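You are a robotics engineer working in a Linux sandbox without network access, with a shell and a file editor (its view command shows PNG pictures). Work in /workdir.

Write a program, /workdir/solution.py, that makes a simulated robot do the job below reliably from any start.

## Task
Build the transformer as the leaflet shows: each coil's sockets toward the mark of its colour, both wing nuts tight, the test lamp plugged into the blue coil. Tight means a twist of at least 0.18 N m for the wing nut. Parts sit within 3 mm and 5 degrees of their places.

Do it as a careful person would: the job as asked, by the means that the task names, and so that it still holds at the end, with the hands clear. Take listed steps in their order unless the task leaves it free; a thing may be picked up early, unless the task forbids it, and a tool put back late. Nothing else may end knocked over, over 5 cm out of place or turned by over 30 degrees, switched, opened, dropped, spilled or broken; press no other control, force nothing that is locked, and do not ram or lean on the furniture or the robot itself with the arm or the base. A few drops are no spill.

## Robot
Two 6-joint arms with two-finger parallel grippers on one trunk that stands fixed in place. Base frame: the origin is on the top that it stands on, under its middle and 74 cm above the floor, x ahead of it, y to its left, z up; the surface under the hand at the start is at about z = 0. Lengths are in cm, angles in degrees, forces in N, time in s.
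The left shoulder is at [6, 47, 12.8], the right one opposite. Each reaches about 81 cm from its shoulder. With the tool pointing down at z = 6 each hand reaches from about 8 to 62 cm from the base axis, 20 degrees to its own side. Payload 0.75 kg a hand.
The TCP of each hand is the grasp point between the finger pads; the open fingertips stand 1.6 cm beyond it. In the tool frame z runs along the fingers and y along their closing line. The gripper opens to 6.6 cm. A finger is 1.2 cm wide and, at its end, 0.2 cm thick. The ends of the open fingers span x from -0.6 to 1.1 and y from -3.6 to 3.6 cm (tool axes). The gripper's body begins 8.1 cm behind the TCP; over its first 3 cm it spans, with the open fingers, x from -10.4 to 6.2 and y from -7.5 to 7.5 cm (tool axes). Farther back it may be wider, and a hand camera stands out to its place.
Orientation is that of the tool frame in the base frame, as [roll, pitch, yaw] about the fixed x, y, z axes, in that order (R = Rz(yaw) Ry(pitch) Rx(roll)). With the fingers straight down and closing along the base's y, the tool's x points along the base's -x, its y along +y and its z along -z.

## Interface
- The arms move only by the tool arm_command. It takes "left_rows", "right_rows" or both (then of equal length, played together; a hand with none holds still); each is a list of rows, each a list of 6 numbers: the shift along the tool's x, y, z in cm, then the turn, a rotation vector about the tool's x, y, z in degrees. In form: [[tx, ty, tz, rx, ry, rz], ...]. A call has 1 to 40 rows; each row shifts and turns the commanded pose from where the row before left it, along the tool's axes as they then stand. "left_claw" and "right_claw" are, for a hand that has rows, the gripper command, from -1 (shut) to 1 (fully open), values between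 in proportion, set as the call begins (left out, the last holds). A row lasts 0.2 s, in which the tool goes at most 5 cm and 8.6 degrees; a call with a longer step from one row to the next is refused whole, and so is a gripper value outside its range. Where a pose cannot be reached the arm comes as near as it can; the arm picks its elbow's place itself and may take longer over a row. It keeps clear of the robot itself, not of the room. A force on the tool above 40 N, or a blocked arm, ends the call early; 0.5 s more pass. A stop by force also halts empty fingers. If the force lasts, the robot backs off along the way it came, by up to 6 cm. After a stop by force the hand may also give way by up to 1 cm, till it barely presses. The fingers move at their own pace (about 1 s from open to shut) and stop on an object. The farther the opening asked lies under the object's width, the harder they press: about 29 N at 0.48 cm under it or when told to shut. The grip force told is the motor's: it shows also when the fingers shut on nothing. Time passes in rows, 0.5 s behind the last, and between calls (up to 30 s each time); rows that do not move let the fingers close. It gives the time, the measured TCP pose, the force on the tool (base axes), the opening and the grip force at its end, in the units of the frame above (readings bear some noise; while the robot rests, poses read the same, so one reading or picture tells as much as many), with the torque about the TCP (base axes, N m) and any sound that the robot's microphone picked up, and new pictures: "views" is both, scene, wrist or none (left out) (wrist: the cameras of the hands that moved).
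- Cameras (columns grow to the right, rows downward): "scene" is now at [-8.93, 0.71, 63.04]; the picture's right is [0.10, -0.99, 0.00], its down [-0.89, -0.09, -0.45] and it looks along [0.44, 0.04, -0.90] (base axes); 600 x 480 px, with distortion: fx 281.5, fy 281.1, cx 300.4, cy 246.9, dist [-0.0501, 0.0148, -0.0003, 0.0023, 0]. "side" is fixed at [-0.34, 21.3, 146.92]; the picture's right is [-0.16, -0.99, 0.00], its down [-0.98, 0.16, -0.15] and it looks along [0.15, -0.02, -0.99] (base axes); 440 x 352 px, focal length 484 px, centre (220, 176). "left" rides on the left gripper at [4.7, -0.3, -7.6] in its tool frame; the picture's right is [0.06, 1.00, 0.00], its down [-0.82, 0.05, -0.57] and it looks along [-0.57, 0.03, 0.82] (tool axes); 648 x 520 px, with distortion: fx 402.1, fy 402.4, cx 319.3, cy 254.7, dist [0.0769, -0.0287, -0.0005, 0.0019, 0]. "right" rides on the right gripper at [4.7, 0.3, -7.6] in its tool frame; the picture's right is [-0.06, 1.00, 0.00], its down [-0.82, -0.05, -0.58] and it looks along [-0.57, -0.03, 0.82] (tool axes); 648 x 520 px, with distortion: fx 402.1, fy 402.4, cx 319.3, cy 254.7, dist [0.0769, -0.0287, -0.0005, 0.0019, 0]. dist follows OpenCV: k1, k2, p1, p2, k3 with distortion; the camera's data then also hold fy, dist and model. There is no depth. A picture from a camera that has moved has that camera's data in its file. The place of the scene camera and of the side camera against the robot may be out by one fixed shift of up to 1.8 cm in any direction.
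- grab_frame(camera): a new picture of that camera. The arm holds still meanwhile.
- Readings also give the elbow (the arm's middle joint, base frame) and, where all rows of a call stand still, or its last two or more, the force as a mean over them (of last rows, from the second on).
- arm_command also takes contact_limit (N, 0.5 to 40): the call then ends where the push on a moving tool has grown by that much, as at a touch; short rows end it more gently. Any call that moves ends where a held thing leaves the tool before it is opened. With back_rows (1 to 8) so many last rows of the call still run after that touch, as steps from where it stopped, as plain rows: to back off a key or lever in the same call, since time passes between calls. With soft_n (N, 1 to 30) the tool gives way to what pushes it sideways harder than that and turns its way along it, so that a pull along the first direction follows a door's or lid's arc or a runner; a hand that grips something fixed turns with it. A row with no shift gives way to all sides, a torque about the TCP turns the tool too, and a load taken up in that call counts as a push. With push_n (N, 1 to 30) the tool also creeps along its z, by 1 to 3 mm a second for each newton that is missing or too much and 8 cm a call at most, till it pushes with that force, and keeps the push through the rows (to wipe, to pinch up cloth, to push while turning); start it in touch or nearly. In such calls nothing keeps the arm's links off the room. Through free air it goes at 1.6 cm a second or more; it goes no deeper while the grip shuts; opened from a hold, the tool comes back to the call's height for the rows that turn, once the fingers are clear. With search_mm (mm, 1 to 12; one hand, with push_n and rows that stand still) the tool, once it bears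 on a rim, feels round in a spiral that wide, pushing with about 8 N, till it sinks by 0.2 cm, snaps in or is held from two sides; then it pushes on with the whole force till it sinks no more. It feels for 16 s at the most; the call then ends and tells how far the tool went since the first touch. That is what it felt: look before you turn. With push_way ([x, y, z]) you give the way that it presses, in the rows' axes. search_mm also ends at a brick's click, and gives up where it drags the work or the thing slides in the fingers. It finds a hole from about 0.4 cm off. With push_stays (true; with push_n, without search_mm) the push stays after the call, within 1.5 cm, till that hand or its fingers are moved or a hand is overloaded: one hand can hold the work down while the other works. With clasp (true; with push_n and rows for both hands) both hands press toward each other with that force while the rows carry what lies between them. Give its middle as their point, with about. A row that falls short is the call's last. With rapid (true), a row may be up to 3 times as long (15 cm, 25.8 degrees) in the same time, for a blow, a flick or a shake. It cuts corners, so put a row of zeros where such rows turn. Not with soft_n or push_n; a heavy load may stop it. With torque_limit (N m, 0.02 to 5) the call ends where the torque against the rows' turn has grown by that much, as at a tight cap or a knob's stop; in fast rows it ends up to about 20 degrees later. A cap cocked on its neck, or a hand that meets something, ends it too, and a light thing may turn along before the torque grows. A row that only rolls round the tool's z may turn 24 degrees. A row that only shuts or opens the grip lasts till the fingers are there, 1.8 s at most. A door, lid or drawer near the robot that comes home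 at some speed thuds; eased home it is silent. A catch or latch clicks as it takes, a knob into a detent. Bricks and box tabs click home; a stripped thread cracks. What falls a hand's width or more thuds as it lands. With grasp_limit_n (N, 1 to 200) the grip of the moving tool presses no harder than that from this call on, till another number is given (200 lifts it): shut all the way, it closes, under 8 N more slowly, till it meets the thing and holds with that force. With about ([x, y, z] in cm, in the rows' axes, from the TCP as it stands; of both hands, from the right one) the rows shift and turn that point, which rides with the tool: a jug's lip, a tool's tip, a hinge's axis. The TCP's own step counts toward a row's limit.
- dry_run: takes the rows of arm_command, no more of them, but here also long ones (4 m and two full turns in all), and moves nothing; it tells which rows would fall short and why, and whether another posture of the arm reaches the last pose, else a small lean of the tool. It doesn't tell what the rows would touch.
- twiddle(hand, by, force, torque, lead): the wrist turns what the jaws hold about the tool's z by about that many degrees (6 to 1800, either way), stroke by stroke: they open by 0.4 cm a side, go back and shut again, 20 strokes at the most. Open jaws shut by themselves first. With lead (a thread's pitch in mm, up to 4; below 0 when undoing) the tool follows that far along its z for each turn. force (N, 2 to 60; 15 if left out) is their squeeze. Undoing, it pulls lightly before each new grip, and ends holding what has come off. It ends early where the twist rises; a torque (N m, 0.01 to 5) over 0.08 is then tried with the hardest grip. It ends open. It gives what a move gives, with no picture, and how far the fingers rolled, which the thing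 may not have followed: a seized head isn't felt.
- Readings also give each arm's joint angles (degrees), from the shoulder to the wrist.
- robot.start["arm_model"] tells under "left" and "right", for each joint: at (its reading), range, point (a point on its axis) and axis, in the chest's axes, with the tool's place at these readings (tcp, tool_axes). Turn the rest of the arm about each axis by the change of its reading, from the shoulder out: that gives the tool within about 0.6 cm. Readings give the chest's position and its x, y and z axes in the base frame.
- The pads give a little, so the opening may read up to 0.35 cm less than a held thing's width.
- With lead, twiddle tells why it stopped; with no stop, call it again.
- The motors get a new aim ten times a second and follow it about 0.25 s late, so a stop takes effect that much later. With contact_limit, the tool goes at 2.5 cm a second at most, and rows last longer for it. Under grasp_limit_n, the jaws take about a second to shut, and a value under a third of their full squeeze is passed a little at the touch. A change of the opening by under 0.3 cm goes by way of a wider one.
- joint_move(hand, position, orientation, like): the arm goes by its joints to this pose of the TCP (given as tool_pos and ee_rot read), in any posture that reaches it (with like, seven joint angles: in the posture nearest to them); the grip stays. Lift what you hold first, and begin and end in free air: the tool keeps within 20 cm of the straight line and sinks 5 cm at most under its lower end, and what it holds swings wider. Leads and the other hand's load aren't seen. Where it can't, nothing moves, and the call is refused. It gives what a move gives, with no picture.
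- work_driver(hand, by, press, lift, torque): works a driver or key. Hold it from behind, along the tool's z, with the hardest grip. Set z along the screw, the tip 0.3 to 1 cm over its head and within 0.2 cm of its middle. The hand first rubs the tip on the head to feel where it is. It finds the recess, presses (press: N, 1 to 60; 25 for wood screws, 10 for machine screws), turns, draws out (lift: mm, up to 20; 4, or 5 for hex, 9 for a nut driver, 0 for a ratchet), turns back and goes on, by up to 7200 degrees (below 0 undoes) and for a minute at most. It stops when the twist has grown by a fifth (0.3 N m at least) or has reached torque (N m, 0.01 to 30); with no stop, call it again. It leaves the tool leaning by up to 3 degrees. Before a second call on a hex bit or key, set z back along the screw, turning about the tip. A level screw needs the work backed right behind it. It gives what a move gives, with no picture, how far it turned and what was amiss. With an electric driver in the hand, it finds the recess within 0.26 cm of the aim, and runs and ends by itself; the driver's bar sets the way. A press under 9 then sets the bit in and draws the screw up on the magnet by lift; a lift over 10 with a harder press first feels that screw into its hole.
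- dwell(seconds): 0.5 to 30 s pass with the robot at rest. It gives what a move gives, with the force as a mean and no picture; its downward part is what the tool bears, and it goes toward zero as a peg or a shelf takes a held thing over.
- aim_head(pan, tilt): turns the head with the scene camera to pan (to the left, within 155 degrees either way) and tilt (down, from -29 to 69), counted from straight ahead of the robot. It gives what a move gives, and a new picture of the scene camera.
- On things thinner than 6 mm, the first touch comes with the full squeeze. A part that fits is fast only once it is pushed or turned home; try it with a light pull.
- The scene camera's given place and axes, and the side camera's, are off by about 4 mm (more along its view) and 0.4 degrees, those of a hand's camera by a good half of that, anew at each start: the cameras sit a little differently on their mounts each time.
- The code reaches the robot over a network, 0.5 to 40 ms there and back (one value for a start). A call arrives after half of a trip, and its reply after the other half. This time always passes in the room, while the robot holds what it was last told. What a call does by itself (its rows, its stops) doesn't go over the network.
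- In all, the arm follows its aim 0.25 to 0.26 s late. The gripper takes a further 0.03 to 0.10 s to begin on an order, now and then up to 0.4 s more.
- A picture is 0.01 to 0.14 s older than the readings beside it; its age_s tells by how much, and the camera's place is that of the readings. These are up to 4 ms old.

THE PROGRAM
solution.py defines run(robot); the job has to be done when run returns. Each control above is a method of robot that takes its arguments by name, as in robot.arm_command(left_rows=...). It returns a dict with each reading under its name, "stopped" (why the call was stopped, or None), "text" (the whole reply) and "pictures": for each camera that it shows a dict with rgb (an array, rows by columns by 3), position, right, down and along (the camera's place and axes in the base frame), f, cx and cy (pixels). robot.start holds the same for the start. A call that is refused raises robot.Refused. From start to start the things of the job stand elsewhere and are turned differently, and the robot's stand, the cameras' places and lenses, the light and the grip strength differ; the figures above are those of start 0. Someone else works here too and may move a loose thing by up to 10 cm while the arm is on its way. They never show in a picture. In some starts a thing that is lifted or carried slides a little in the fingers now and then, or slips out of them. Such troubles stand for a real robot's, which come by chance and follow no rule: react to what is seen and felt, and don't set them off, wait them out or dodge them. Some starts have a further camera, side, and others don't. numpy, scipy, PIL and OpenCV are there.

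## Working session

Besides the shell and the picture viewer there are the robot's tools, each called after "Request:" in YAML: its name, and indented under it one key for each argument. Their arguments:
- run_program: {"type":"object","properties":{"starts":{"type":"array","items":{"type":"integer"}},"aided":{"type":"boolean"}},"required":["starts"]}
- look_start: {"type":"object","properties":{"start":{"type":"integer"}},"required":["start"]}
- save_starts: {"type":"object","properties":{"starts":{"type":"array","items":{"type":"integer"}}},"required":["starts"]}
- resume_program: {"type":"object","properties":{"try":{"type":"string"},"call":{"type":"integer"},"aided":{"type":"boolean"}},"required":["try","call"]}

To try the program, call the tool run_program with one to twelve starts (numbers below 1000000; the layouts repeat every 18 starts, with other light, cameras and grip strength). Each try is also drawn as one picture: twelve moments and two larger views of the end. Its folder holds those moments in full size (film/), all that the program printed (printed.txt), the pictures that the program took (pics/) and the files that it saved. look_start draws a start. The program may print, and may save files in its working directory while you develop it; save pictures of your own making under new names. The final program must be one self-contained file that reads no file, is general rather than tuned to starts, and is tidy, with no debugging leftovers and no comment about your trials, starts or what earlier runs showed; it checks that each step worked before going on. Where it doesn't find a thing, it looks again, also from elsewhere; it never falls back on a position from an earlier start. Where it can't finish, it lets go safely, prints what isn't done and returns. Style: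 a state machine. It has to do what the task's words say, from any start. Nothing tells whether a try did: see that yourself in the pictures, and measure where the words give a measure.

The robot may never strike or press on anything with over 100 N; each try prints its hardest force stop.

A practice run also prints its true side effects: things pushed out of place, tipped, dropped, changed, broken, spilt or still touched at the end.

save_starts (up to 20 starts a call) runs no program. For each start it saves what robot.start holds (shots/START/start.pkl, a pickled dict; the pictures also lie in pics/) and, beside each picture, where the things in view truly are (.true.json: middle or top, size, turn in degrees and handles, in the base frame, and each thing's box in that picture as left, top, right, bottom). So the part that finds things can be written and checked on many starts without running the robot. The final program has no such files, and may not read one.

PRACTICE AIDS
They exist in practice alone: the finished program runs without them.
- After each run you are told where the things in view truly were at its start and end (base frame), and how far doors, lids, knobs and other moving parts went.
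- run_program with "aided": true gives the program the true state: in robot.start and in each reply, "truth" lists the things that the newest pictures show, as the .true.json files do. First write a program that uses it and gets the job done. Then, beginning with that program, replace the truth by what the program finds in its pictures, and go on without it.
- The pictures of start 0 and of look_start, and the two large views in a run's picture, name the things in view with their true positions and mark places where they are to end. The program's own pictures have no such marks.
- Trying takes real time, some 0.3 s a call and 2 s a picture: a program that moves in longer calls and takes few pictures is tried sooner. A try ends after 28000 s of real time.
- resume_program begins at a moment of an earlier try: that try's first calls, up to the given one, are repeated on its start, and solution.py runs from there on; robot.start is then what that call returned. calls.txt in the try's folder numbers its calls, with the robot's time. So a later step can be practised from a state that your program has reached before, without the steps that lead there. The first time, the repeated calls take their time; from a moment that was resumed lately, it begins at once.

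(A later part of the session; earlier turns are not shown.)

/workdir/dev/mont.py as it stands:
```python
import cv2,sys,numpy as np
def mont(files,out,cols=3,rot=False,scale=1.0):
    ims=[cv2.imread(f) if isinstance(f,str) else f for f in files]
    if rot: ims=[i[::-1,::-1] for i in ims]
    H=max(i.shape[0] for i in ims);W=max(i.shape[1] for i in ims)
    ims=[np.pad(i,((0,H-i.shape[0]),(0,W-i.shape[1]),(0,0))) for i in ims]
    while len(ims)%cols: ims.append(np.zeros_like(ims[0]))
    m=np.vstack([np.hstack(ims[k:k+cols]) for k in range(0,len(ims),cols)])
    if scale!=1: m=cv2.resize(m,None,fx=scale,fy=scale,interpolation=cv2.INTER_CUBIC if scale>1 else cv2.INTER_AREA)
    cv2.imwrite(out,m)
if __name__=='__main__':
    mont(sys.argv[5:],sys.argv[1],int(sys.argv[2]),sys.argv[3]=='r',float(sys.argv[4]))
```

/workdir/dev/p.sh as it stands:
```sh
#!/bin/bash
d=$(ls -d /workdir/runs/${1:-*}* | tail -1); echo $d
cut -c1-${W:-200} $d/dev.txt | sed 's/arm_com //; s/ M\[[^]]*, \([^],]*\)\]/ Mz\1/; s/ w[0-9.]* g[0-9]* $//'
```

View /workdir/runs/019_start11/film.png

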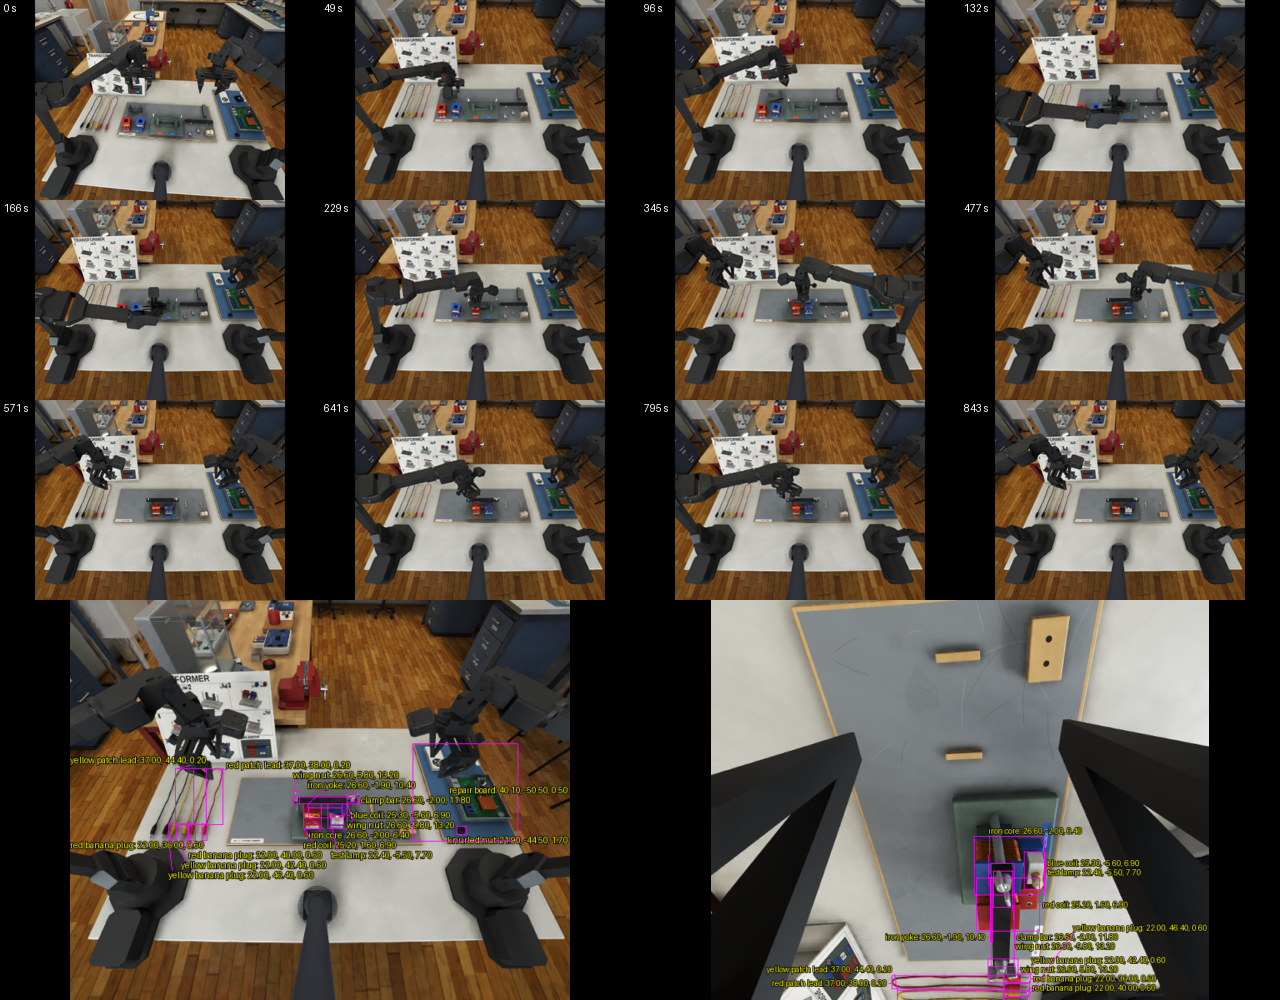

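```bash
cd /workdir && W=210 dev/p.sh 019_start9 | sed -n 1,110p
```

```text
/workdir/runs/019_start9
== STATE 0 locate core
  #1 3s l p[29.84, 32.03, 26.16] F[5.2, -2.2, 2.3] Mz0.04
  #2 5s r p[29.97, -31.92, 26.25] F[5.2, 2.4, 2.0] Mz0.02
== STATE 4 survey core
  #5 28s l p[28.89, 24.72, 23.93] F[-2.7, 2.4, -1.8] Mz0.0
  #6 30s r p[29.35, -29.18, 23.85] F[-0.7, 0.5, 0.6] Mz0.0
  #9 look scene stand 0.71/344
  #9 look right stand 0.76/340
  #9 look left stand 0.69/345
     support {'stand': 1.0} 
     cand red coil left 0.82 (25.83 23.19 1.00 | -0.0 -0.0 8.3)
     cand blue coil left 0.94 (26.13 14.16 1.01 | 0.0 -0.0 -5.9)
     cand clamp bar left 0.75 (29.94 -22.44 1.81 | -0.0 -0.0 0.2)
     cand core left 0.69 (35.61 19.69 1.00 | -0.0 0.0 0.2)
     cand yoke left 0.71 (38.55 -27.42 1.00 | -0.0 0.0 86.2)
     cand lamp left 0.73 (22.26 -27.51 2.65 | 0.0 -0.0 0.5)
     cand first nut right 0.38 (23.42 -21.21 0.98 | -0.0 0.0 110.2)
     cand second nut right 0.37 (21.01 -16.02 0.99 | 0.0 0.0 110.5)
== STATE 9 choose core
     grasp left (0.00 3.70 5.72 | 180.0 0.0 180.0) stand (0.00 0.00 0.00 | 0.0 0.0 0.0)
== STATE 9 pick core
  #10 50s r p[29.02, -36.88, 24.03] F[5.7, 2.1, 1.5] Mz0.01
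  #11 53s l p[35.29, 23.28, 11.58] F[-0.8, 0.4, 0.8] Mz-0.06
  #12 look left core 0.68/102
  #13 55s l p[35.31, 23.21, 7.37] F[0.4, -0.7, 3.0] Mz-0.02
  #14 look left core 0.76/77
  #15 56s l p[35.24, 23.1, 6.71] F[-1.9, 2.2, 1.3] Mz-0.03
  #16 57s l p[35.37, 23.12, 6.82] F[-5.3, 3.2, -1.7] Mz0.02
  #17 59s l p[35.46, 23.2, 6.84] F[-2.9, 1.9, 1.0] Mz0.02
  #18 60s l p[35.17, 23.41, 8.29] F[0.8, -1.4, -9.0] Mz-0.04
     held {'core': array([ 0.73, 59.1 ])}
  #19 look left  | core (-0.08 -3.70 5.79 | -179.9 0.7 -179.8)
== STATE 19 carry core
   TRUE iron core [35.4, 19.7, 6.0] -90.0 2 [2.3, 9.7]
== STATE 19 place core
  #20 65s l p[26.54, 1.99, 12.05] F[1.2, -0.7, -2.1] Mz-0.02
     held {'core': array([ 0.72, 60.1 ])}
  #21 look left stand 0.67/66 blue coil 0.74/24 | core (-0.07 -3.70 5.78 | -179.9 0.7 -179.8)
  #22 67s l p[26.56, 2.01, 11.12] F[3.6, -6.1, -3.5] Mz0.0
  #23 68s l p[26.42, 1.99, 11.13] F[-1.4, 1.9, -4.9] Mz-0.03
  #24 68s l p[26.37, 2.01, 11.11] F[-2.8, 4.9, -5.3] Mz-0.01
  #25 69s l p[26.43, 1.88, 11.1] F[-0.7, 1.9, -3.5] Mz0.03
     held {'core': array([ 0.67, 60.1 ])}
  #26 look left stand 0.67/59 blue coil 0.76/18 | core (-0.07 -3.70 5.77 | -179.9 0.7 -179.9)
  #27 72s l p[26.44, 1.9, 11.02] F[-2.9, 5.9, -5.6] Mz-0.01
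  #28 72s l p[26.41, 1.93, 10.92] F[-1.0, 2.2, -4.1] Mz0.04
  #29 73s l p[26.44, 1.91, 10.91] F[-1.2, 3.1, -7.2] Mz0.02
  #30 74s l p[26.44, 1.93, 10.92] F[-1.8, 5.6, -7.4] Mz0.06
  #31 75s l p[26.47, 1.86, 10.92] F[3.7, -5.9, -4.2] Mz-0.06
  #32 76s l p[26.44, 1.94, 10.64] F[3.6, -7.5, -3.7] Mz-0.02
     hover (0.05 0.03 1.89 | 0.7 -0.2 -0.1) [0.05 0.05 0.06 0.2  0.23 0.18]
  #33 77s l p[26.18, 1.94, 9.84] F[5.6, -12.7, -4.4] Mz0.02
     level (-0.25 0.00 1.10 | 0.5 -0.0 -0.2)
  #34 78s l p[26.2, 1.93, 9.51] F[4.0, -8.9, 3.2] Mz-0.03
     level (-0.20 -0.04 0.80 | 0.2 -0.5 -0.4)
  #35 79s l p[26.2, 1.95, 9.49] F[1.6, -4.8, 6.8] Mz-0.11
     level (-0.15 -0.08 0.82 | -0.3 -1.0 -0.5)
  #36 80s l p[26.21, 1.95, 9.48] F[-4.7, 10.7, 12.7] Mz-0.07
     level (-0.13 -0.09 0.82 | -0.4 -1.1 -0.5)
     widened left ['core'] [0.53 0.56 0.53 0.52]
     held {'core': array([ 0.6, 61.1])}
  #37 look left stand 0.61/36 blue coil 0.84/8 | core (0.10 -3.70 5.83 | -179.9 -1.9 -179.7)
     end (-0.27 -0.09 0.77 | -0.4 1.4 -0.8)
  #38 look scene stand 0.67/260 red coil 0.73/176 blue coil 0.73/177 clamp bar 0.73/104 yoke 0.70/96 lamp 0.84/61 first nut 0.60/76 second nut 0.55/77 | core (0.10 -3.70 5.83 | -179.9 -1.9 -179.7)
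     before (-0.27 -0.09 0.77 | -0.4 1.4 -0.8) [0.02 0.02 0.03]
     afar [ 0.71 65.5 ] (-0.27 -0.08 0.77 | -0.4 1.5 -0.8) [0.02 0.02 0.03]
  #39 look right stand 0.74/270 red coil 0.95/10 blue coil 0.68/65 clamp bar 0.77/104 yoke 0.71/51 lamp 0.76/51 first nut 0.72/69 second nut 0.60/70 | core (0.10 -3.70 5.83 | -179.9 -1.9 -179.7)
     before (-0.28 -0.08 0.76 | -0.4 1.5 -0.7) [0.02 0.02 0.03]
     afar [ 0.65 58.  ] (-0.25 -0.08 0.75 | -0.4 1.3 -0.8) [0.02 0.02 0.03]
  #40 84s l p[25.95, 1.93, 10.45] F[1.1, -3.1, -10.9] Mz0.0
  #41 85s l p[26.05, 1.95, 10.63] F[2.8, -6.4, -8.1] Mz0.0
  #42 86s l p[26.13, 1.97, 10.96] F[4.5, -9.7, -6.4] Mz0.03
     widened left ['core'] [0.63 0.64 0.61 0.6 ]
     held {'core': array([ 0.69, 64.1 ])}
  #43 look left stand 0.70/61 blue coil 0.83/19 | core (0.01 -3.69 6.00 | -179.8 -0.4 -179.6)
  #44 88s l p[26.14, 1.98, 11.01] F[3.7, -8.8, -6.8] Mz0.0
  #45 88s l p[26.28, 1.93, 11.16] F[6.6, -12.4, -5.1] Mz-0.02
  #46 89s l p[26.17, 2.01, 11.16] F[2.2, -2.4, -7.5] Mz0.02
  #47 90s l p[26.21, 2.0, 11.08] F[5.6, -11.6, -4.4] Mz0.0
  #48 91s l p[26.24, 1.97, 11.09] F[4.5, -9.1, -5.5] Mz0.0
  #49 92s l p[26.24, 1.97, 11.1] F[5.0, -10.4, -5.2] Mz0.0
     hover (0.01 -0.04 2.24 | -0.5 -1.1 0.3) [0.06 0.05 0.06 0.19 0.25 0.18]
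  #50 93s l p[26.21, 2.0, 10.56] F[-2.0, 3.0, -3.4] Mz-0.01
     level (-0.07 0.04 1.66 | 0.0 -0.8 0.0)
  #51 94s l p[26.21, 1.92, 10.21] F[-1.4, 2.2, -3.1] Mz-0.01
     level (-0.07 -0.02 1.30 | 0.2 -0.7 0.3)
  #52 95s l p[26.22, 1.85, 9.59] F[0.0, 1.4, -2.9] Mz0.01
     level (-0.09 -0.05 0.65 | 0.6 -0.6 -0.2)
  #53 96s l p[26.35, 1.92, 9.0] F[0.6, -1.5, -2.5] Mz0.01
     level (0.09 0.02 0.07 | 0.6 -1.0 -0.0)
  #54 97s l p[26.36, 1.91, 8.81] F[-2.3, 6.5, -3.3] Mz0.0
     level (0.10 0.01 -0.13 | 0.7 -1.0 -0.0)
     held {'core': array([ 0.68, 53.6 ])}
  #55 look left stand 0.68/48 blue coil 0.84/7 | core (0.00 -3.70 6.00 | -179.9 -0.3 -179.5)
     end (0.06 -0.01 -0.04 | 0.5 -1.0 -0.1)
   TRUE iron core [26.6, -2.0, 6.5] -90.0 1 [2.8, 10.2]
   TRUE core stand [25.4, -2.0, 7.2] -90.0 0 [1.0, 13.4]
== STATE 55 release core
  #56 99s l p[26.34, 1.89, 8.81] F[-0.5, 1.2, -0.3] Mz-0.02
  #57 101s l p[26.27, 1.96, 15.04] F[0.4, -0.4, -4.1] Mz0.04
  #58 102s l p[26.29, 1.89, 15.19] F[0.7, -0.7, -4.1] Mz-0.02
  #59 look left stand 0.66/84 blue coil 0.82/45 core 0.68/96
     released (0.01 -0.06 -0.10 | 0.1 -0.1 0.2)
== STATE 59 choose core
   TRUE iron core [26.6, -2.1, 6.4] -90.0 0 [2.8, 10.0]
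   TRUE core stand [25.4, -2.0, 7.2] -90.0 0 [1.0, 13.4]
== STATE 59 confirm core
== STATE 59 choose core
     grasp left (0.00 0.00 3.82 | 180.0 0.0 90.0) core (0.00 3.70 2.00 | 0.0 0.0 0.0)
```

```bash
cd /workdir && W=230 dev/p.sh 019_start10 | awk '/pick clamp bar/{p=1} /confirm clamp bar/{p=0} p' | head -120
```

```text
== STATE 150 pick clamp bar
  #151 226s r p[30.13, -23.14, 9.1] F[2.0, 3.1, -1.0] Mz-0.04
  #152 look right lamp 0.76/7 first nut 0.58/79 clamp bar 0.90/63
  #153 228s r p[30.26, -23.19, 3.98] F[1.4, -0.5, 2.5] Mz0.07
  #154 look right first nut 0.64/43 clamp bar 0.95/65
  #155 230s r p[30.14, -23.2, 3.45] F[-1.8, -0.4, 1.2] Mz0.02
  #156 232s r p[30.08, -23.16, 3.37] F[-2.9, -2.6, 2.4] Mz0.01
  #157 233s r p[30.31, -23.01, 6.34] F[3.9, 3.3, -2.7] Mz0.04
     held {'clamp bar': array([ 0.95, 57.  ])}
  #158 look right first nut 0.66/60 | clamp bar (-0.03 -0.00 1.70 | 179.8 -0.0 89.8)
== STATE 158 carry clamp bar
   TRUE clamp bar [30.0, -22.3, 5.2] -90.0 1 [4.6, 5.8]
   TRUE core stand [25.4, -2.0, 7.2] -90.0 0 [1.0, 13.4]
== STATE 158 place clamp bar
  #159 240s r p[27.16, -2.69, 16.75] F[-2.2, -4.2, -1.4] Mz-0.03
     held {'clamp bar': array([ 0.95, 57.  ])}
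  #160 look right stand 0.91/40 red coil 0.83/47 blue coil 0.90/36 | clamp bar (-0.01 -0.00 1.69 | 179.7 0.0 89.8)
  #161 242s r p[27.25, -2.76, 15.24] F[-1.1, -2.7, 0.2] Mz-0.04
  #162 242s r p[27.22, -2.81, 15.06] F[-4.0, -9.0, -2.6] Mz0.02
  #163 243s r p[27.18, -2.69, 15.48] F[3.8, 8.4, -1.3] Mz-0.01
  #164 244s r p[27.17, -2.79, 15.1] F[4.3, 10.3, 1.2] Mz0.0
     held {'clamp bar': array([ 0.94, 56.  ])}
  #165 look right stand 0.89/38 red coil 0.76/27 blue coil 0.88/44 | clamp bar (-0.02 -0.01 1.71 | 179.6 0.0 89.8)
  #166 246s r p[27.23, -2.57, 15.24] F[-4.5, -8.8, -2.6] Mz-0.01
  #167 246s r p[27.12, -2.84, 15.3] F[5.3, 12.3, 0.7] Mz-0.02
  #168 247s r p[27.23, -2.73, 15.19] F[-3.1, -7.0, -2.3] Mz-0.04
  #169 248s r p[27.2, -2.64, 15.06] F[-3.8, -7.1, -1.3] Mz0.01
  #170 249s r p[27.17, -2.68, 15.06] F[-2.6, -6.3, -1.8] Mz0.02
  #171 250s r p[27.17, -2.67, 15.06] F[-2.5, -4.8, -2.9] Mz-0.02
     hover (0.01 -0.05 2.16 | -0.2 -0.5 -0.0) [0.06 0.08 0.07 0.36 0.9  0.18]
  #172 251s r p[27.07, -2.72, 14.67] F[2.6, 5.7, 2.3] Mz-0.01
     level (0.11 0.01 1.77 | 0.0 -0.5 0.1)
  #173 252s r p[27.07, -2.72, 14.4] F[1.2, 4.6, 2.8] Mz0.02
     level (0.10 0.00 1.50 | -0.0 -0.4 0.0)
  #174 253s r p[27.1, -2.76, 13.95] F[1.2, 1.9, 2.4] Mz-0.01
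     level (0.07 0.04 1.05 | -0.1 -0.3 -0.1)
  #175 254s r p[27.08, -2.74, 13.29] F[0.9, 2.4, 3.0] Mz-0.01
     level (0.09 0.03 0.38 | 0.3 -0.5 -0.0)
  #176 255s r p[27.09, -2.74, 12.92] F[0.8, 3.2, 7.6] Mz-0.02
     level (0.08 0.03 0.01 | 0.3 -0.4 0.1)
     widened right ['clamp bar'] [0.69 0.67 0.7  0.68]
     held {'clamp bar': array([ 0.77, 49.5 ])}
  #177 look right stand 0.84/45 red coil 0.89/15 blue coil 0.86/49 yoke 0.98/14 | clamp bar (-0.96 -0.01 1.78 | 178.4 0.1 89.7)
     end (0.09 -0.91 -0.08 | -0.9 -0.5 0.0)
   TRUE clamp bar [26.5, -2.1, 11.8] 90.0 0 [11.4, 12.2]
   TRUE core stand [25.4, -2.0, 7.2] -90.0 0 [1.0, 13.4]
== STATE 177 release clamp bar
  #178 257s r p[27.09, -2.82, 12.74] F[0.6, 2.3, 2.2] Mz0.03
  #179 259s r p[27.12, -2.75, 18.32] F[-4.1, -9.1, -3.1] Mz-0.01
  #180 261s r p[27.15, -2.79, 18.31] F[-3.8, -8.4, -3.0] Mz-0.02
  #181 look right stand 0.88/62 red coil 0.91/111 blue coil 0.90/46 yoke 0.84/19 clamp bar 0.73/58
     released (-0.06 0.98 -0.14 | -1.1 -0.7 -179.9)
== STATE 181 choose clamp bar
     grasp right (0.00 0.00 1.72 | 180.0 0.0 90.0) stand (0.00 0.00 8.60 | 0.0 0.0 180.0)
== STATE 181 pick clamp bar
  #182 262s r p[27.15, -1.84, 17.92] F[-4.5, -9.4, -2.4] Mz-0.02
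  #183 look right stand 0.89/56 red coil 0.90/111 blue coil 0.91/16 yoke 0.87/16 clamp bar 0.80/55
  #184 264s r p[27.26, -2.99, 13.16] F[-1.0, -0.5, 1.2] Mz-0.03
  #185 look right stand 0.82/41 red coil 0.89/34 blue coil 0.85/50 yoke 0.97/20 clamp bar 0.75/59
  #186 265s r p[27.18, -2.89, 12.64] F[0.1, 0.4, 1.2] Mz0.0
  #187 266s r p[27.29, -2.85, 12.88] F[-2.0, -6.8, -3.0] Mz0.01
  #188 267s r p[27.02, -2.98, 12.7] F[1.1, 2.8, 0.5] Mz0.03
  #189 269s r p[27.09, -3.02, 12.68] F[4.1, 5.0, 4.1] Mz0.02
  #190 270s r p[27.03, -3.13, 15.0] F[0.2, -0.4, -7.0] Mz0.0
     held {'clamp bar': array([ 0.97, 57.  ])}
  #191 look right stand 0.89/36 red coil 0.82/17 blue coil 0.88/49 | clamp bar (-0.21 -0.02 1.57 | -179.4 -0.1 89.8)
== STATE 191 carry clamp bar
   TRUE clamp bar [26.5, -2.2, 14.2] 90.0 1 [13.7, 14.6]
   TRUE core stand [25.4, -2.0, 7.2] -90.0 0 [1.0, 13.4]
== STATE 191 place clamp bar
  #192 272s r p[26.94, -2.92, 16.55] F[5.9, 12.5, -1.4] Mz0.03
     held {'clamp bar': array([ 0.97, 57.  ])}
  #193 look right stand 0.91/40 red coil 0.82/41 blue coil 0.91/43 | clamp bar (-0.22 -0.02 1.56 | -179.3 -0.2 89.8)
  #194 273s r p[26.91, -2.98, 15.05] F[4.9, 11.5, -1.5] Mz-0.01
  #195 274s r p[27.13, -3.05, 15.08] F[1.0, 2.2, -4.6] Mz-0.02
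  #196 275s r p[27.11, -2.93, 15.12] F[2.4, 4.9, -4.4] Mz0.0
     held {'clamp bar': array([ 0.97, 57.  ])}
  #197 look right stand 0.89/38 red coil 0.78/26 blue coil 0.87/44 | clamp bar (-0.22 -0.02 1.56 | -179.3 -0.3 89.8)
  #198 276s r p[27.17, -2.83, 15.08] F[-0.4, -1.3, -1.2] Mz0.0
  #199 277s r p[27.16, -2.84, 15.05] F[-0.4, -1.2, -1.9] Mz0.04
  #200 278s r p[27.1, -2.91, 14.94] F[0.9, 1.2, -1.2] Mz0.04
     hover (0.02 -0.02 2.22 | 0.1 0.5 0.0) [0.04 0.07 0.05 0.33 0.89 0.16]
  #201 279s r p[27.09, -2.93, 14.65] F[0.5, 0.9, -1.3] Mz0.01
     level (0.03 -0.00 1.93 | 0.1 0.5 -0.0)
  #202 280s r p[27.1, -2.93, 14.41] F[0.2, -0.3, -0.3] Mz-0.01
     level (0.01 -0.01 1.69 | 0.0 0.6 -0.0)
  #203 281s r p[27.11, -2.85, 14.17] F[0.2, -3.0, -1.8] Mz-0.01
     level (0.00 -0.09 1.45 | 0.0 0.6 -0.0)
  #204 282s r p[27.11, -2.9, 13.6] F[0.4, 1.3, 0.1] Mz-0.01
     level (0.00 -0.04 0.88 | 0.0 0.6 -0.1)
  #205 283s r p[27.14, -2.9, 13.25] F[0.0, 0.8, 4.1] Mz0.05
     level (-0.03 -0.05 0.53 | -0.1 0.6 -0.1)
  #206 284s r p[27.15, -2.94, 13.19] F[2.3, 1.8, 11.0] Mz0.06
     level (-0.04 -0.01 0.47 | -0.1 0.6 -0.1)
  #207 285s r p[27.17, -2.95, 13.14] F[-1.4, -2.2, 16.9] Mz0.02
     level (-0.07 -0.01 0.43 | -0.6 0.7 -0.1)
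     held {'clamp bar': array([ 0.77, 54.  ])}
  #208 look right stand 0.81/45 red coil 0.87/23 blue coil 0.84/48 yoke 0.93/15 | clamp bar (-0.15 -0.02 1.59 | -179.4 -0.3 89.8)
     end (-0.06 0.07 0.37 | -0.7 0.7 -0.1)
  #209 look scene stand 0.64/211 red coil 0.69/145 blue coil 0.66/134 core 0.61/17 yoke 0.49/19 lamp 0.84/59 first nut 0.57/75 second nut 0.56/78 | clamp bar (-0.15 -0.02 1.59 | -179.4 -0.3 89.8)
     before (0.07 -0.07 8.97 | -0.7 0.6 180.0) [0.02 0.07 0.04]
     afar [ 0.45 60.  ] (0.07 -0.07 8.97 | -0.7 0.6 180.0) [0.02 0.07 0.04]
  #210 look left stand 0.70/165 red coil 0.80/130 blue coil 0.74/107 first nut 0.64/27 second nut 0.63/44 | clamp bar (-0.15 -0.02 1.59 | -179.4 -0.3 89.8)
     before (0.07 -0.06 8.96 | -0.7 0.7 180.0) [0.02 0.06 0.04]
     afar [ 0.57 69.5 ] (0.06 -0.03 8.93 | -0.8 0.7 179.9) [0.02 0.04 0.02]
  #211 288s r p[27.05, -2.85, 15.16] F[-3.8, -9.6, -5.8] Mz0.01
     held {'clamp bar': array([ 0.96, 57.  ])}
  #212 look right stand 0.88/38 red coil 0.79/26 blue coil 0.86/44 | clamp bar (-0.20 -0.02 1.59 | -179.5 -0.3 89.8)
  #213 289s r p[27.07, -2.81, 14.97] F[-2.1, -5.1, -3.2] Mz0.01
  #214 290s r p[27.14, -2.84, 14.8] F[2.9, 8.2, -5.4] Mz0.0
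  #215 291s r p[27.1, -2.88, 15.08] F[4.3, 9.7, -3.8] Mz-0.01
     hover (0.01 -0.00 2.32 | 0.1 0.2 0.0) [0.05 0.06 0.05 0.28 0.82 0.16]
  #216 292s r p[27.09, -2.96, 14.68] F[5.2, 11.8, -0.9] Mz0.02
     level (0.02 0.08 1.92 | 0.2 0.2 0.1)
  #217 292s r p[27.07, -2.97, 14.27] F[5.1, 9.5, -2.1] Mz-0.03
     level (0.04 0.08 1.51 | 0.1 0.2 0.1)
  #218 294s r p[27.09, -2.88, 13.58] F[0.1, -0.2, -0.4] Mz0.01
     level (0.02 -0.01 0.82 | 0.1 0.3 0.1)
  #219 294s r p[27.09, -2.93, 13.16] F[0.5, 0.3, 0.8] Mz0.01
     level (0.02 0.03 0.40 | 0.1 0.3 0.1)
```

```bash
cd /workdir && W=230 dev/p.sh 019_start0 | awk '/pick blue coil/{p=1} /confirm blue coil/{p=0} p' | head -130
```

```text
== STATE 79 pick blue coil
  #80 136s l p[21.31, 19.27, 10.59] F[2.6, -4.9, 0.5] Mz-0.04
  #81 look left stand 0.76/154 red coil 0.77/133 clamp bar 0.78/55 core 0.72/32 yoke 0.74/96 lamp 0.88/33 first nut 0.62/60 second nut 0.68/67 blue coil 0.86/123
  #82 138s l p[21.24, 19.33, 5.2] F[0.3, -0.7, 3.2] Mz-0.09
  #83 look left stand 0.70/97 red coil 0.67/81 yoke 0.89/9 first nut 0.69/7 blue coil 0.72/104
  #84 140s l p[21.26, 19.3, 4.85] F[-1.5, 1.0, 2.4] Mz-0.07
  #85 142s l p[21.27, 19.3, 4.81] F[-1.7, 3.4, 5.8] Mz-0.06
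  #86 143s l p[21.19, 19.47, 7.22] F[1.3, -2.7, -5.5] Mz0.0
     held {'blue coil': array([ 0.7, 95.6])}
  #87 look left stand 0.71/98 red coil 0.74/117 yoke 0.92/15 first nut 0.59/44 | blue coil (0.57 -0.02 3.69 | -170.5 -0.1 90.1)
== STATE 87 carry blue coil
   TRUE blue coil [19.7, 19.3, 5.5] -96.0 0 [3.4, 7.6]
   TRUE core stand [20.4, 3.0, 7.2] -90.0 0 [1.0, 13.4]
== STATE 87 place blue coil
  #88 148s l p[22.0, -0.34, 14.69] F[1.0, -1.4, 0.9] Mz-0.02
     held {'blue coil': array([ 0.69, 95.6 ])}
  #89 look left stand 0.68/22 clamp bar 0.91/37 core 0.81/6 yoke 0.79/47 lamp 0.81/49 | blue coil (0.58 -0.02 3.68 | -170.4 -0.0 90.0)
  #90 look scene stand 0.72/245 red coil 0.64/144 clamp bar 0.63/102 core 0.67/20 yoke 0.68/96 lamp 0.81/57 first nut 0.62/79 second nut 0.58/78 | blue coil (0.58 -0.02 3.68 | -170.4 -0.0 90.0)
     before (-0.14 3.66 8.05 | 0.9 0.1 179.8) [0.03 0.04 0.04]
     afar [ 0.6 99.4] (-0.15 3.69 8.07 | 1.0 0.1 179.8) [0.02 0.03 0.04]
  #91 look right stand 0.72/253 red coil 0.80/13 clamp bar 0.77/104 core 0.51/36 yoke 0.87/55 lamp 0.75/51 first nut 0.65/69 second nut 0.66/69 | blue coil (0.58 -0.02 3.68 | -170.4 -0.1 90.0)
     before (-0.15 3.70 8.07 | 1.0 0.1 179.7) [0.02 0.03 0.04]
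     afar [  0.82 127.45] (-0.11 3.74 7.98 | 0.9 0.0 179.8) [0.02 0.03 0.03]
  #92 151s l p[21.96, -0.22, 13.39] F[5.0, -11.2, -1.8] Mz0.01
  #93 152s l p[21.96, -0.33, 13.43] F[3.3, -8.1, -1.6] Mz-0.03
  #94 153s l p[21.9, -0.3, 13.55] F[1.6, -4.3, -5.1] Mz0.0
     held {'blue coil': array([ 0.69, 95.6 ])}
     widened left ['stand'] [0.54 0.62]
  #95 look left stand 0.74/27 clamp bar 0.89/40 yoke 0.78/49 lamp 0.82/49 | blue coil (0.58 -0.02 3.68 | -170.4 -0.0 90.0)
  #96 155s l p[21.84, -0.51, 13.61] F[4.6, -9.7, -0.7] Mz-0.04
  #97 156s l p[21.9, -0.34, 13.36] F[-0.3, 1.1, -0.9] Mz0.01
  #98 157s l p[21.91, -0.36, 13.39] F[-2.0, 7.7, -4.1] Mz0.05
  #99 158s l p[21.97, -0.51, 13.72] F[-2.4, 7.1, -2.7] Mz0.06
  #100 159s l p[21.92, -0.47, 13.43] F[-1.6, 4.7, -2.5] Mz0.0
  #101 160s l p[21.91, -0.5, 13.44] F[1.6, -4.4, -2.9] Mz-0.01
     hover (-0.02 -0.04 4.77 | 0.4 0.1 0.3) [0.06 0.1  0.07 0.23 0.23 0.37]
  #102 161s l p[21.9, -0.55, 13.29] F[4.1, -9.6, 1.8] Mz0.0
     level (-0.01 -0.12 4.62 | -0.2 -0.1 -0.1)
  #103 162s l p[21.91, -0.54, 13.27] F[-1.3, 4.4, 3.9] Mz-0.03
     level (0.01 -0.11 4.60 | -0.1 -0.3 -0.1)
  #104 163s l p[21.96, -0.41, 13.13] F[0.4, 0.2, 12.4] Mz-0.1
     level (0.09 0.00 4.47 | -0.5 -0.7 -0.1)
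  #105 164s l p[21.95, -0.4, 13.12] F[-1.4, 5.4, 7.8] Mz-0.05
     level (0.08 0.01 4.46 | -0.5 -0.7 -0.1)
  #106 165s l p[21.94, -0.4, 13.11] F[-3.1, 10.6, 7.7] Mz-0.06
     level (0.07 0.01 4.45 | -0.5 -0.7 -0.2)
     held {'blue coil': array([ 0.7, 95.6])}
  #107 look left stand 0.68/26 clamp bar 0.92/40 yoke 0.77/50 lamp 0.83/46 | blue coil (0.60 -0.02 3.68 | -170.0 -0.1 90.0)
     end (0.07 0.10 4.44 | -0.0 -0.6 -0.2)
  #108 look scene stand 0.75/237 red coil 0.62/136 clamp bar 0.67/102 core 0.93/9 yoke 0.69/96 lamp 0.81/57 first nut 0.57/80 second nut 0.57/78 | blue coil (0.60 -0.02 3.68 | -170.0 -0.1 90.0)
     before (-0.05 3.67 6.42 | -0.1 -0.7 -179.8) [0.13 0.08 0.04]
     afar [  0.61 101.35] (-0.06 3.73 6.41 | -0.1 -0.6 -179.9) [0.13 0.07 0.04]
  #109 look right stand 0.76/238 clamp bar 0.80/104 core 0.73/23 yoke 0.88/55 lamp 0.74/51 first nut 0.66/69 second nut 0.66/69 | blue coil (0.59 -0.02 3.68 | -170.0 -0.1 90.0)
     before (0.05 3.75 6.40 | -0.1 -0.6 178.8) [0.04 0.06 0.04]
     afar [  0.85 126.55] (0.06 3.79 6.35 | -0.1 -0.6 178.8) [0.03 0.06 0.02]
  #110 168s l p[21.82, -0.33, 13.69] F[1.5, -2.2, -6.0] Mz-0.01
  #111 170s l p[22.05, -0.33, 13.75] F[2.8, -6.9, -1.7] Mz0.02
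     held {'blue coil': array([ 0.7, 95.6])}
     widened left ['stand'] [0.56 0.57 0.5 ]
  #112 look left stand 0.69/24 clamp bar 0.89/39 core 0.59/4 yoke 0.76/52 lamp 0.80/40 | blue coil (0.60 -0.02 3.68 | -170.0 -0.1 90.0)
  #113 172s l p[22.01, -0.5, 13.63] F[0.3, 2.1, -0.7] Mz-0.01
  #114 173s l p[22.0, -0.5, 13.61] F[-1.2, 1.1, -0.2] Mz-0.05
  #115 174s l p[21.99, -0.42, 13.61] F[0.0, 0.7, -2.5] Mz-0.04
  #116 175s l p[21.92, -0.34, 13.43] F[-0.3, -1.3, 1.2] Mz0.0
  #117 176s l p[21.93, -0.37, 13.52] F[-2.6, 5.9, -3.7] Mz0.0
  #118 177s l p[21.93, -0.38, 13.53] F[-2.1, 4.8, -2.7] Mz-0.05
     hover (-0.07 0.01 4.84 | -0.1 -0.4 0.1) [0.05 0.07 0.06 0.22 0.22 0.68]
  #119 178s l p[21.98, -0.4, 13.24] F[-1.4, 3.4, -0.9] Mz-0.01
     level (-0.02 0.01 4.55 | 0.2 -0.4 0.1)
  #120 179s l p[22.01, -0.48, 13.23] F[1.2, -0.2, 3.3] Mz0.0
     level (0.01 -0.09 4.54 | 0.0 -0.5 0.1)
  #121 180s l p[21.99, -0.46, 13.2] F[0.5, -1.6, 12.0] Mz-0.07
     level (-0.00 -0.08 4.51 | -0.2 -0.6 0.0)
     held {'blue coil': array([ 0.71, 95.6 ])}
  #122 look left stand 0.64/26 clamp bar 0.91/40 yoke 0.79/55 lamp 0.81/39 | blue coil (0.60 -0.02 3.68 | -170.0 -0.1 90.0)
     end (0.02 -0.05 4.51 | -0.2 -0.5 0.1)
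  #123 look scene stand 0.74/233 red coil 0.65/134 clamp bar 0.64/102 core 0.85/12 yoke 0.69/96 lamp 0.81/57 first nut 0.60/80 second nut 0.58/78 | blue coil (0.60 -0.02 3.68 | -170.0 -0.1 90.0)
     before (-0.00 3.76 6.51 | -0.3 -0.7 -179.5) [0.13 0.07 0.04]
     afar [ 0.61 98.35] (-0.01 3.79 6.50 | -0.2 -0.6 -179.7) [0.13 0.07 0.04]
  #124 look right stand 0.76/240 clamp bar 0.80/104 core 0.71/20 yoke 0.88/55 lamp 0.74/51 first nut 0.66/69 second nut 0.68/69 | blue coil (0.60 -0.02 3.68 | -170.0 -0.1 90.0)
     before (-0.01 3.80 6.49 | -0.3 -0.6 -179.6) [0.04 0.06 0.03]
     afar [  0.85 128.5 ] (0.02 3.84 6.45 | -0.3 -0.6 -179.6) [0.03 0.06 0.02]
  #125 183s l p[21.96, -0.55, 13.94] F[-2.7, 8.1, -4.4] Mz0.02
  #126 184s l p[21.97, -0.55, 13.93] F[-0.6, 0.0, -1.4] Mz0.04
  #127 185s l p[21.97, -0.48, 13.63] F[0.9, -1.6, 0.3] Mz0.0
     held {'blue coil': array([ 0.7, 95.6])}
     widened left ['stand'] [0.56 0.56 0.52]
  #128 look left stand 0.66/24 clamp bar 0.89/40 core 0.65/4 yoke 0.81/54 lamp 0.79/38 | blue coil (0.60 -0.02 3.68 | -169.9 -0.1 90.0)
  #129 188s l p[22.03, -0.45, 13.33] F[-1.9, 5.0, -0.7] Mz0.02
  #130 189s l p[21.99, -0.7, 13.49] F[1.9, -3.8, -4.2] Mz-0.04
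  #131 190s l p[21.98, -0.66, 13.81] F[1.7, -5.8, -3.5] Mz0.02
  #132 191s l p[22.04, -0.5, 13.52] F[3.7, -7.6, -1.6] Mz0.02
  #133 192s l p[21.9, -0.54, 13.53] F[2.9, -7.1, -1.4] Mz0.01
  #134 193s l p[21.9, -0.54, 13.55] F[1.3, -5.6, -2.3] Mz0.0
     hover (-0.09 -0.13 4.87 | 0.2 -0.3 -0.1) [0.06 0.07 0.07 0.23 0.23 0.71]
  #135 194s l p[21.98, -0.62, 13.37] F[2.5, -8.9, 1.0] Mz0.01
     level (0.00 -0.13 4.70 | -0.3 -0.5 -0.1)
  #136 194s l p[21.97, -0.63, 13.37] F[-2.2, 4.7, 4.5] Mz0.03
     level (-0.01 -0.14 4.70 | -0.3 -0.4 -0.1)
  #137 196s l p[22.01, -0.74, 13.36] F[1.0, -1.6, 12.9] Mz-0.01
     level (0.04 -0.30 4.70 | -1.1 -0.7 -0.1)
     held {'blue coil': array([ 0.69, 95.6 ])}
  #138 look left stand 0.67/21 clamp bar 0.91/37 core 0.69/6 yoke 0.83/51 lamp 0.81/42 | blue coil (0.62 -0.02 3.68 | -169.5 -0.1 90.0)
     end (0.07 -0.39 4.69 | -0.6 -0.6 0.1)
  #139 look scene stand 0.73/227 red coil 0.66/133 clamp bar 0.65/102 core 0.87/13 yoke 0.68/96 lamp 0.82/57 first nut 0.56/80 second nut 0.57/78 | blue coil (0.62 -0.02 3.68 | -169.5 -0.1 90.0)
     before (-0.08 4.09 6.67 | -0.7 -0.7 -179.1) [0.04 0.05 0.04]
     afar [ 0.6  98.35] (-0.08 4.11 6.67 | -0.7 -0.7 -179.4) [0.04 0.04 0.04]
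  #140 look right stand 0.76/241 clamp bar 0.80/104 core 0.65/19 yoke 0.87/56 lamp 0.74/51 first nut 0.67/69 second nut 0.66/69 | blue coil (0.61 -0.02 3.68 | -169.5 -0.1 90.0)
     before (-0.05 4.11 6.67 | -0.7 -0.7 179.8) [0.03 0.04 0.03]
     afar [  0.85 128.2 ] (-0.04 4.12 6.63 | -0.7 -0.7 179.7) [0.02 0.04 0.02]
  #141 199s l p[22.15, -0.34, 14.11] F[0.5, -1.6, -6.4] Mz-0.02
  #142 200s l p[22.17, -0.25, 13.37] F[-0.2, 0.0, 0.7] Mz0.02
  #143 201s l p[22.02, -0.22, 13.55] F[1.5, -2.9, -4.5] Mz0.04
     held {'blue coil': array([ 0.68, 95.6 ])}
  #144 look left stand 0.63/24 clamp bar 0.89/40 yoke 0.81/55 lamp 0.76/43 | blue coil (0.62 -0.02 3.68 | -169.4 -0.1 90.0)
  #145 204s l p[22.05, -0.29, 13.74] F[-0.4, -0.4, -4.5] Mz0.03
  #146 204s l p[22.08, -0.41, 13.4] F[-0.9, -0.4, 0.9] Mz-0.01
  #147 206s l p[22.1, -0.15, 13.46] F[3.5, -7.2, -3.1] Mz0.0
  #148 206s l p[21.99, -0.21, 13.61] F[1.3, -3.6, -4.5] Mz-0.04
  #149 208s l p[22.02, -0.33, 13.66] F[1.9, -8.3, -1.8] Mz-0.03
  #150 208s l p[22.01, -0.29, 13.53] F[3.8, -10.3, -1.6] Mz-0.03
     hover (-0.02 0.09 4.82 | 0.0 0.9 0.0) [0.06 0.08 0.06 0.2  0.2  0.68]
  #151 209s l p[21.99, -0.3, 13.16] F[-2.1, 4.0, -2.4] Mz0.02
     level (-0.04 -0.02 4.45 | 0.3 0.8 0.0)
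  #152 210s l p[21.91, -0.3, 12.63] F[1.7, -3.3, 0.5] Mz-0.03
     level (-0.12 -0.02 3.92 | 0.2 0.9 0.0)
  #153 211s l p[21.93, -0.37, 12.13] F[-1.6, 4.1, 2.1] Mz-0.04
     level (-0.10 0.05 3.42 | 0.5 0.8 -0.1)
  #154 212s l p[21.92, -0.37, 11.71] F[0.1, -0.5, 1.6] Mz0.02
     level (-0.10 0.04 3.00 | 0.3 0.7 -0.1)
```

```bash
cd /workdir && python dev/mont.py /tmp/m.jpg 2 n 0.6 runs/019_start10/o0165r.jpg runs/019_start10/o0177r.jpg runs/019_start10/o0181r.jpg runs/019_start10/o0208r.jpg
```

```text
(no output)
```

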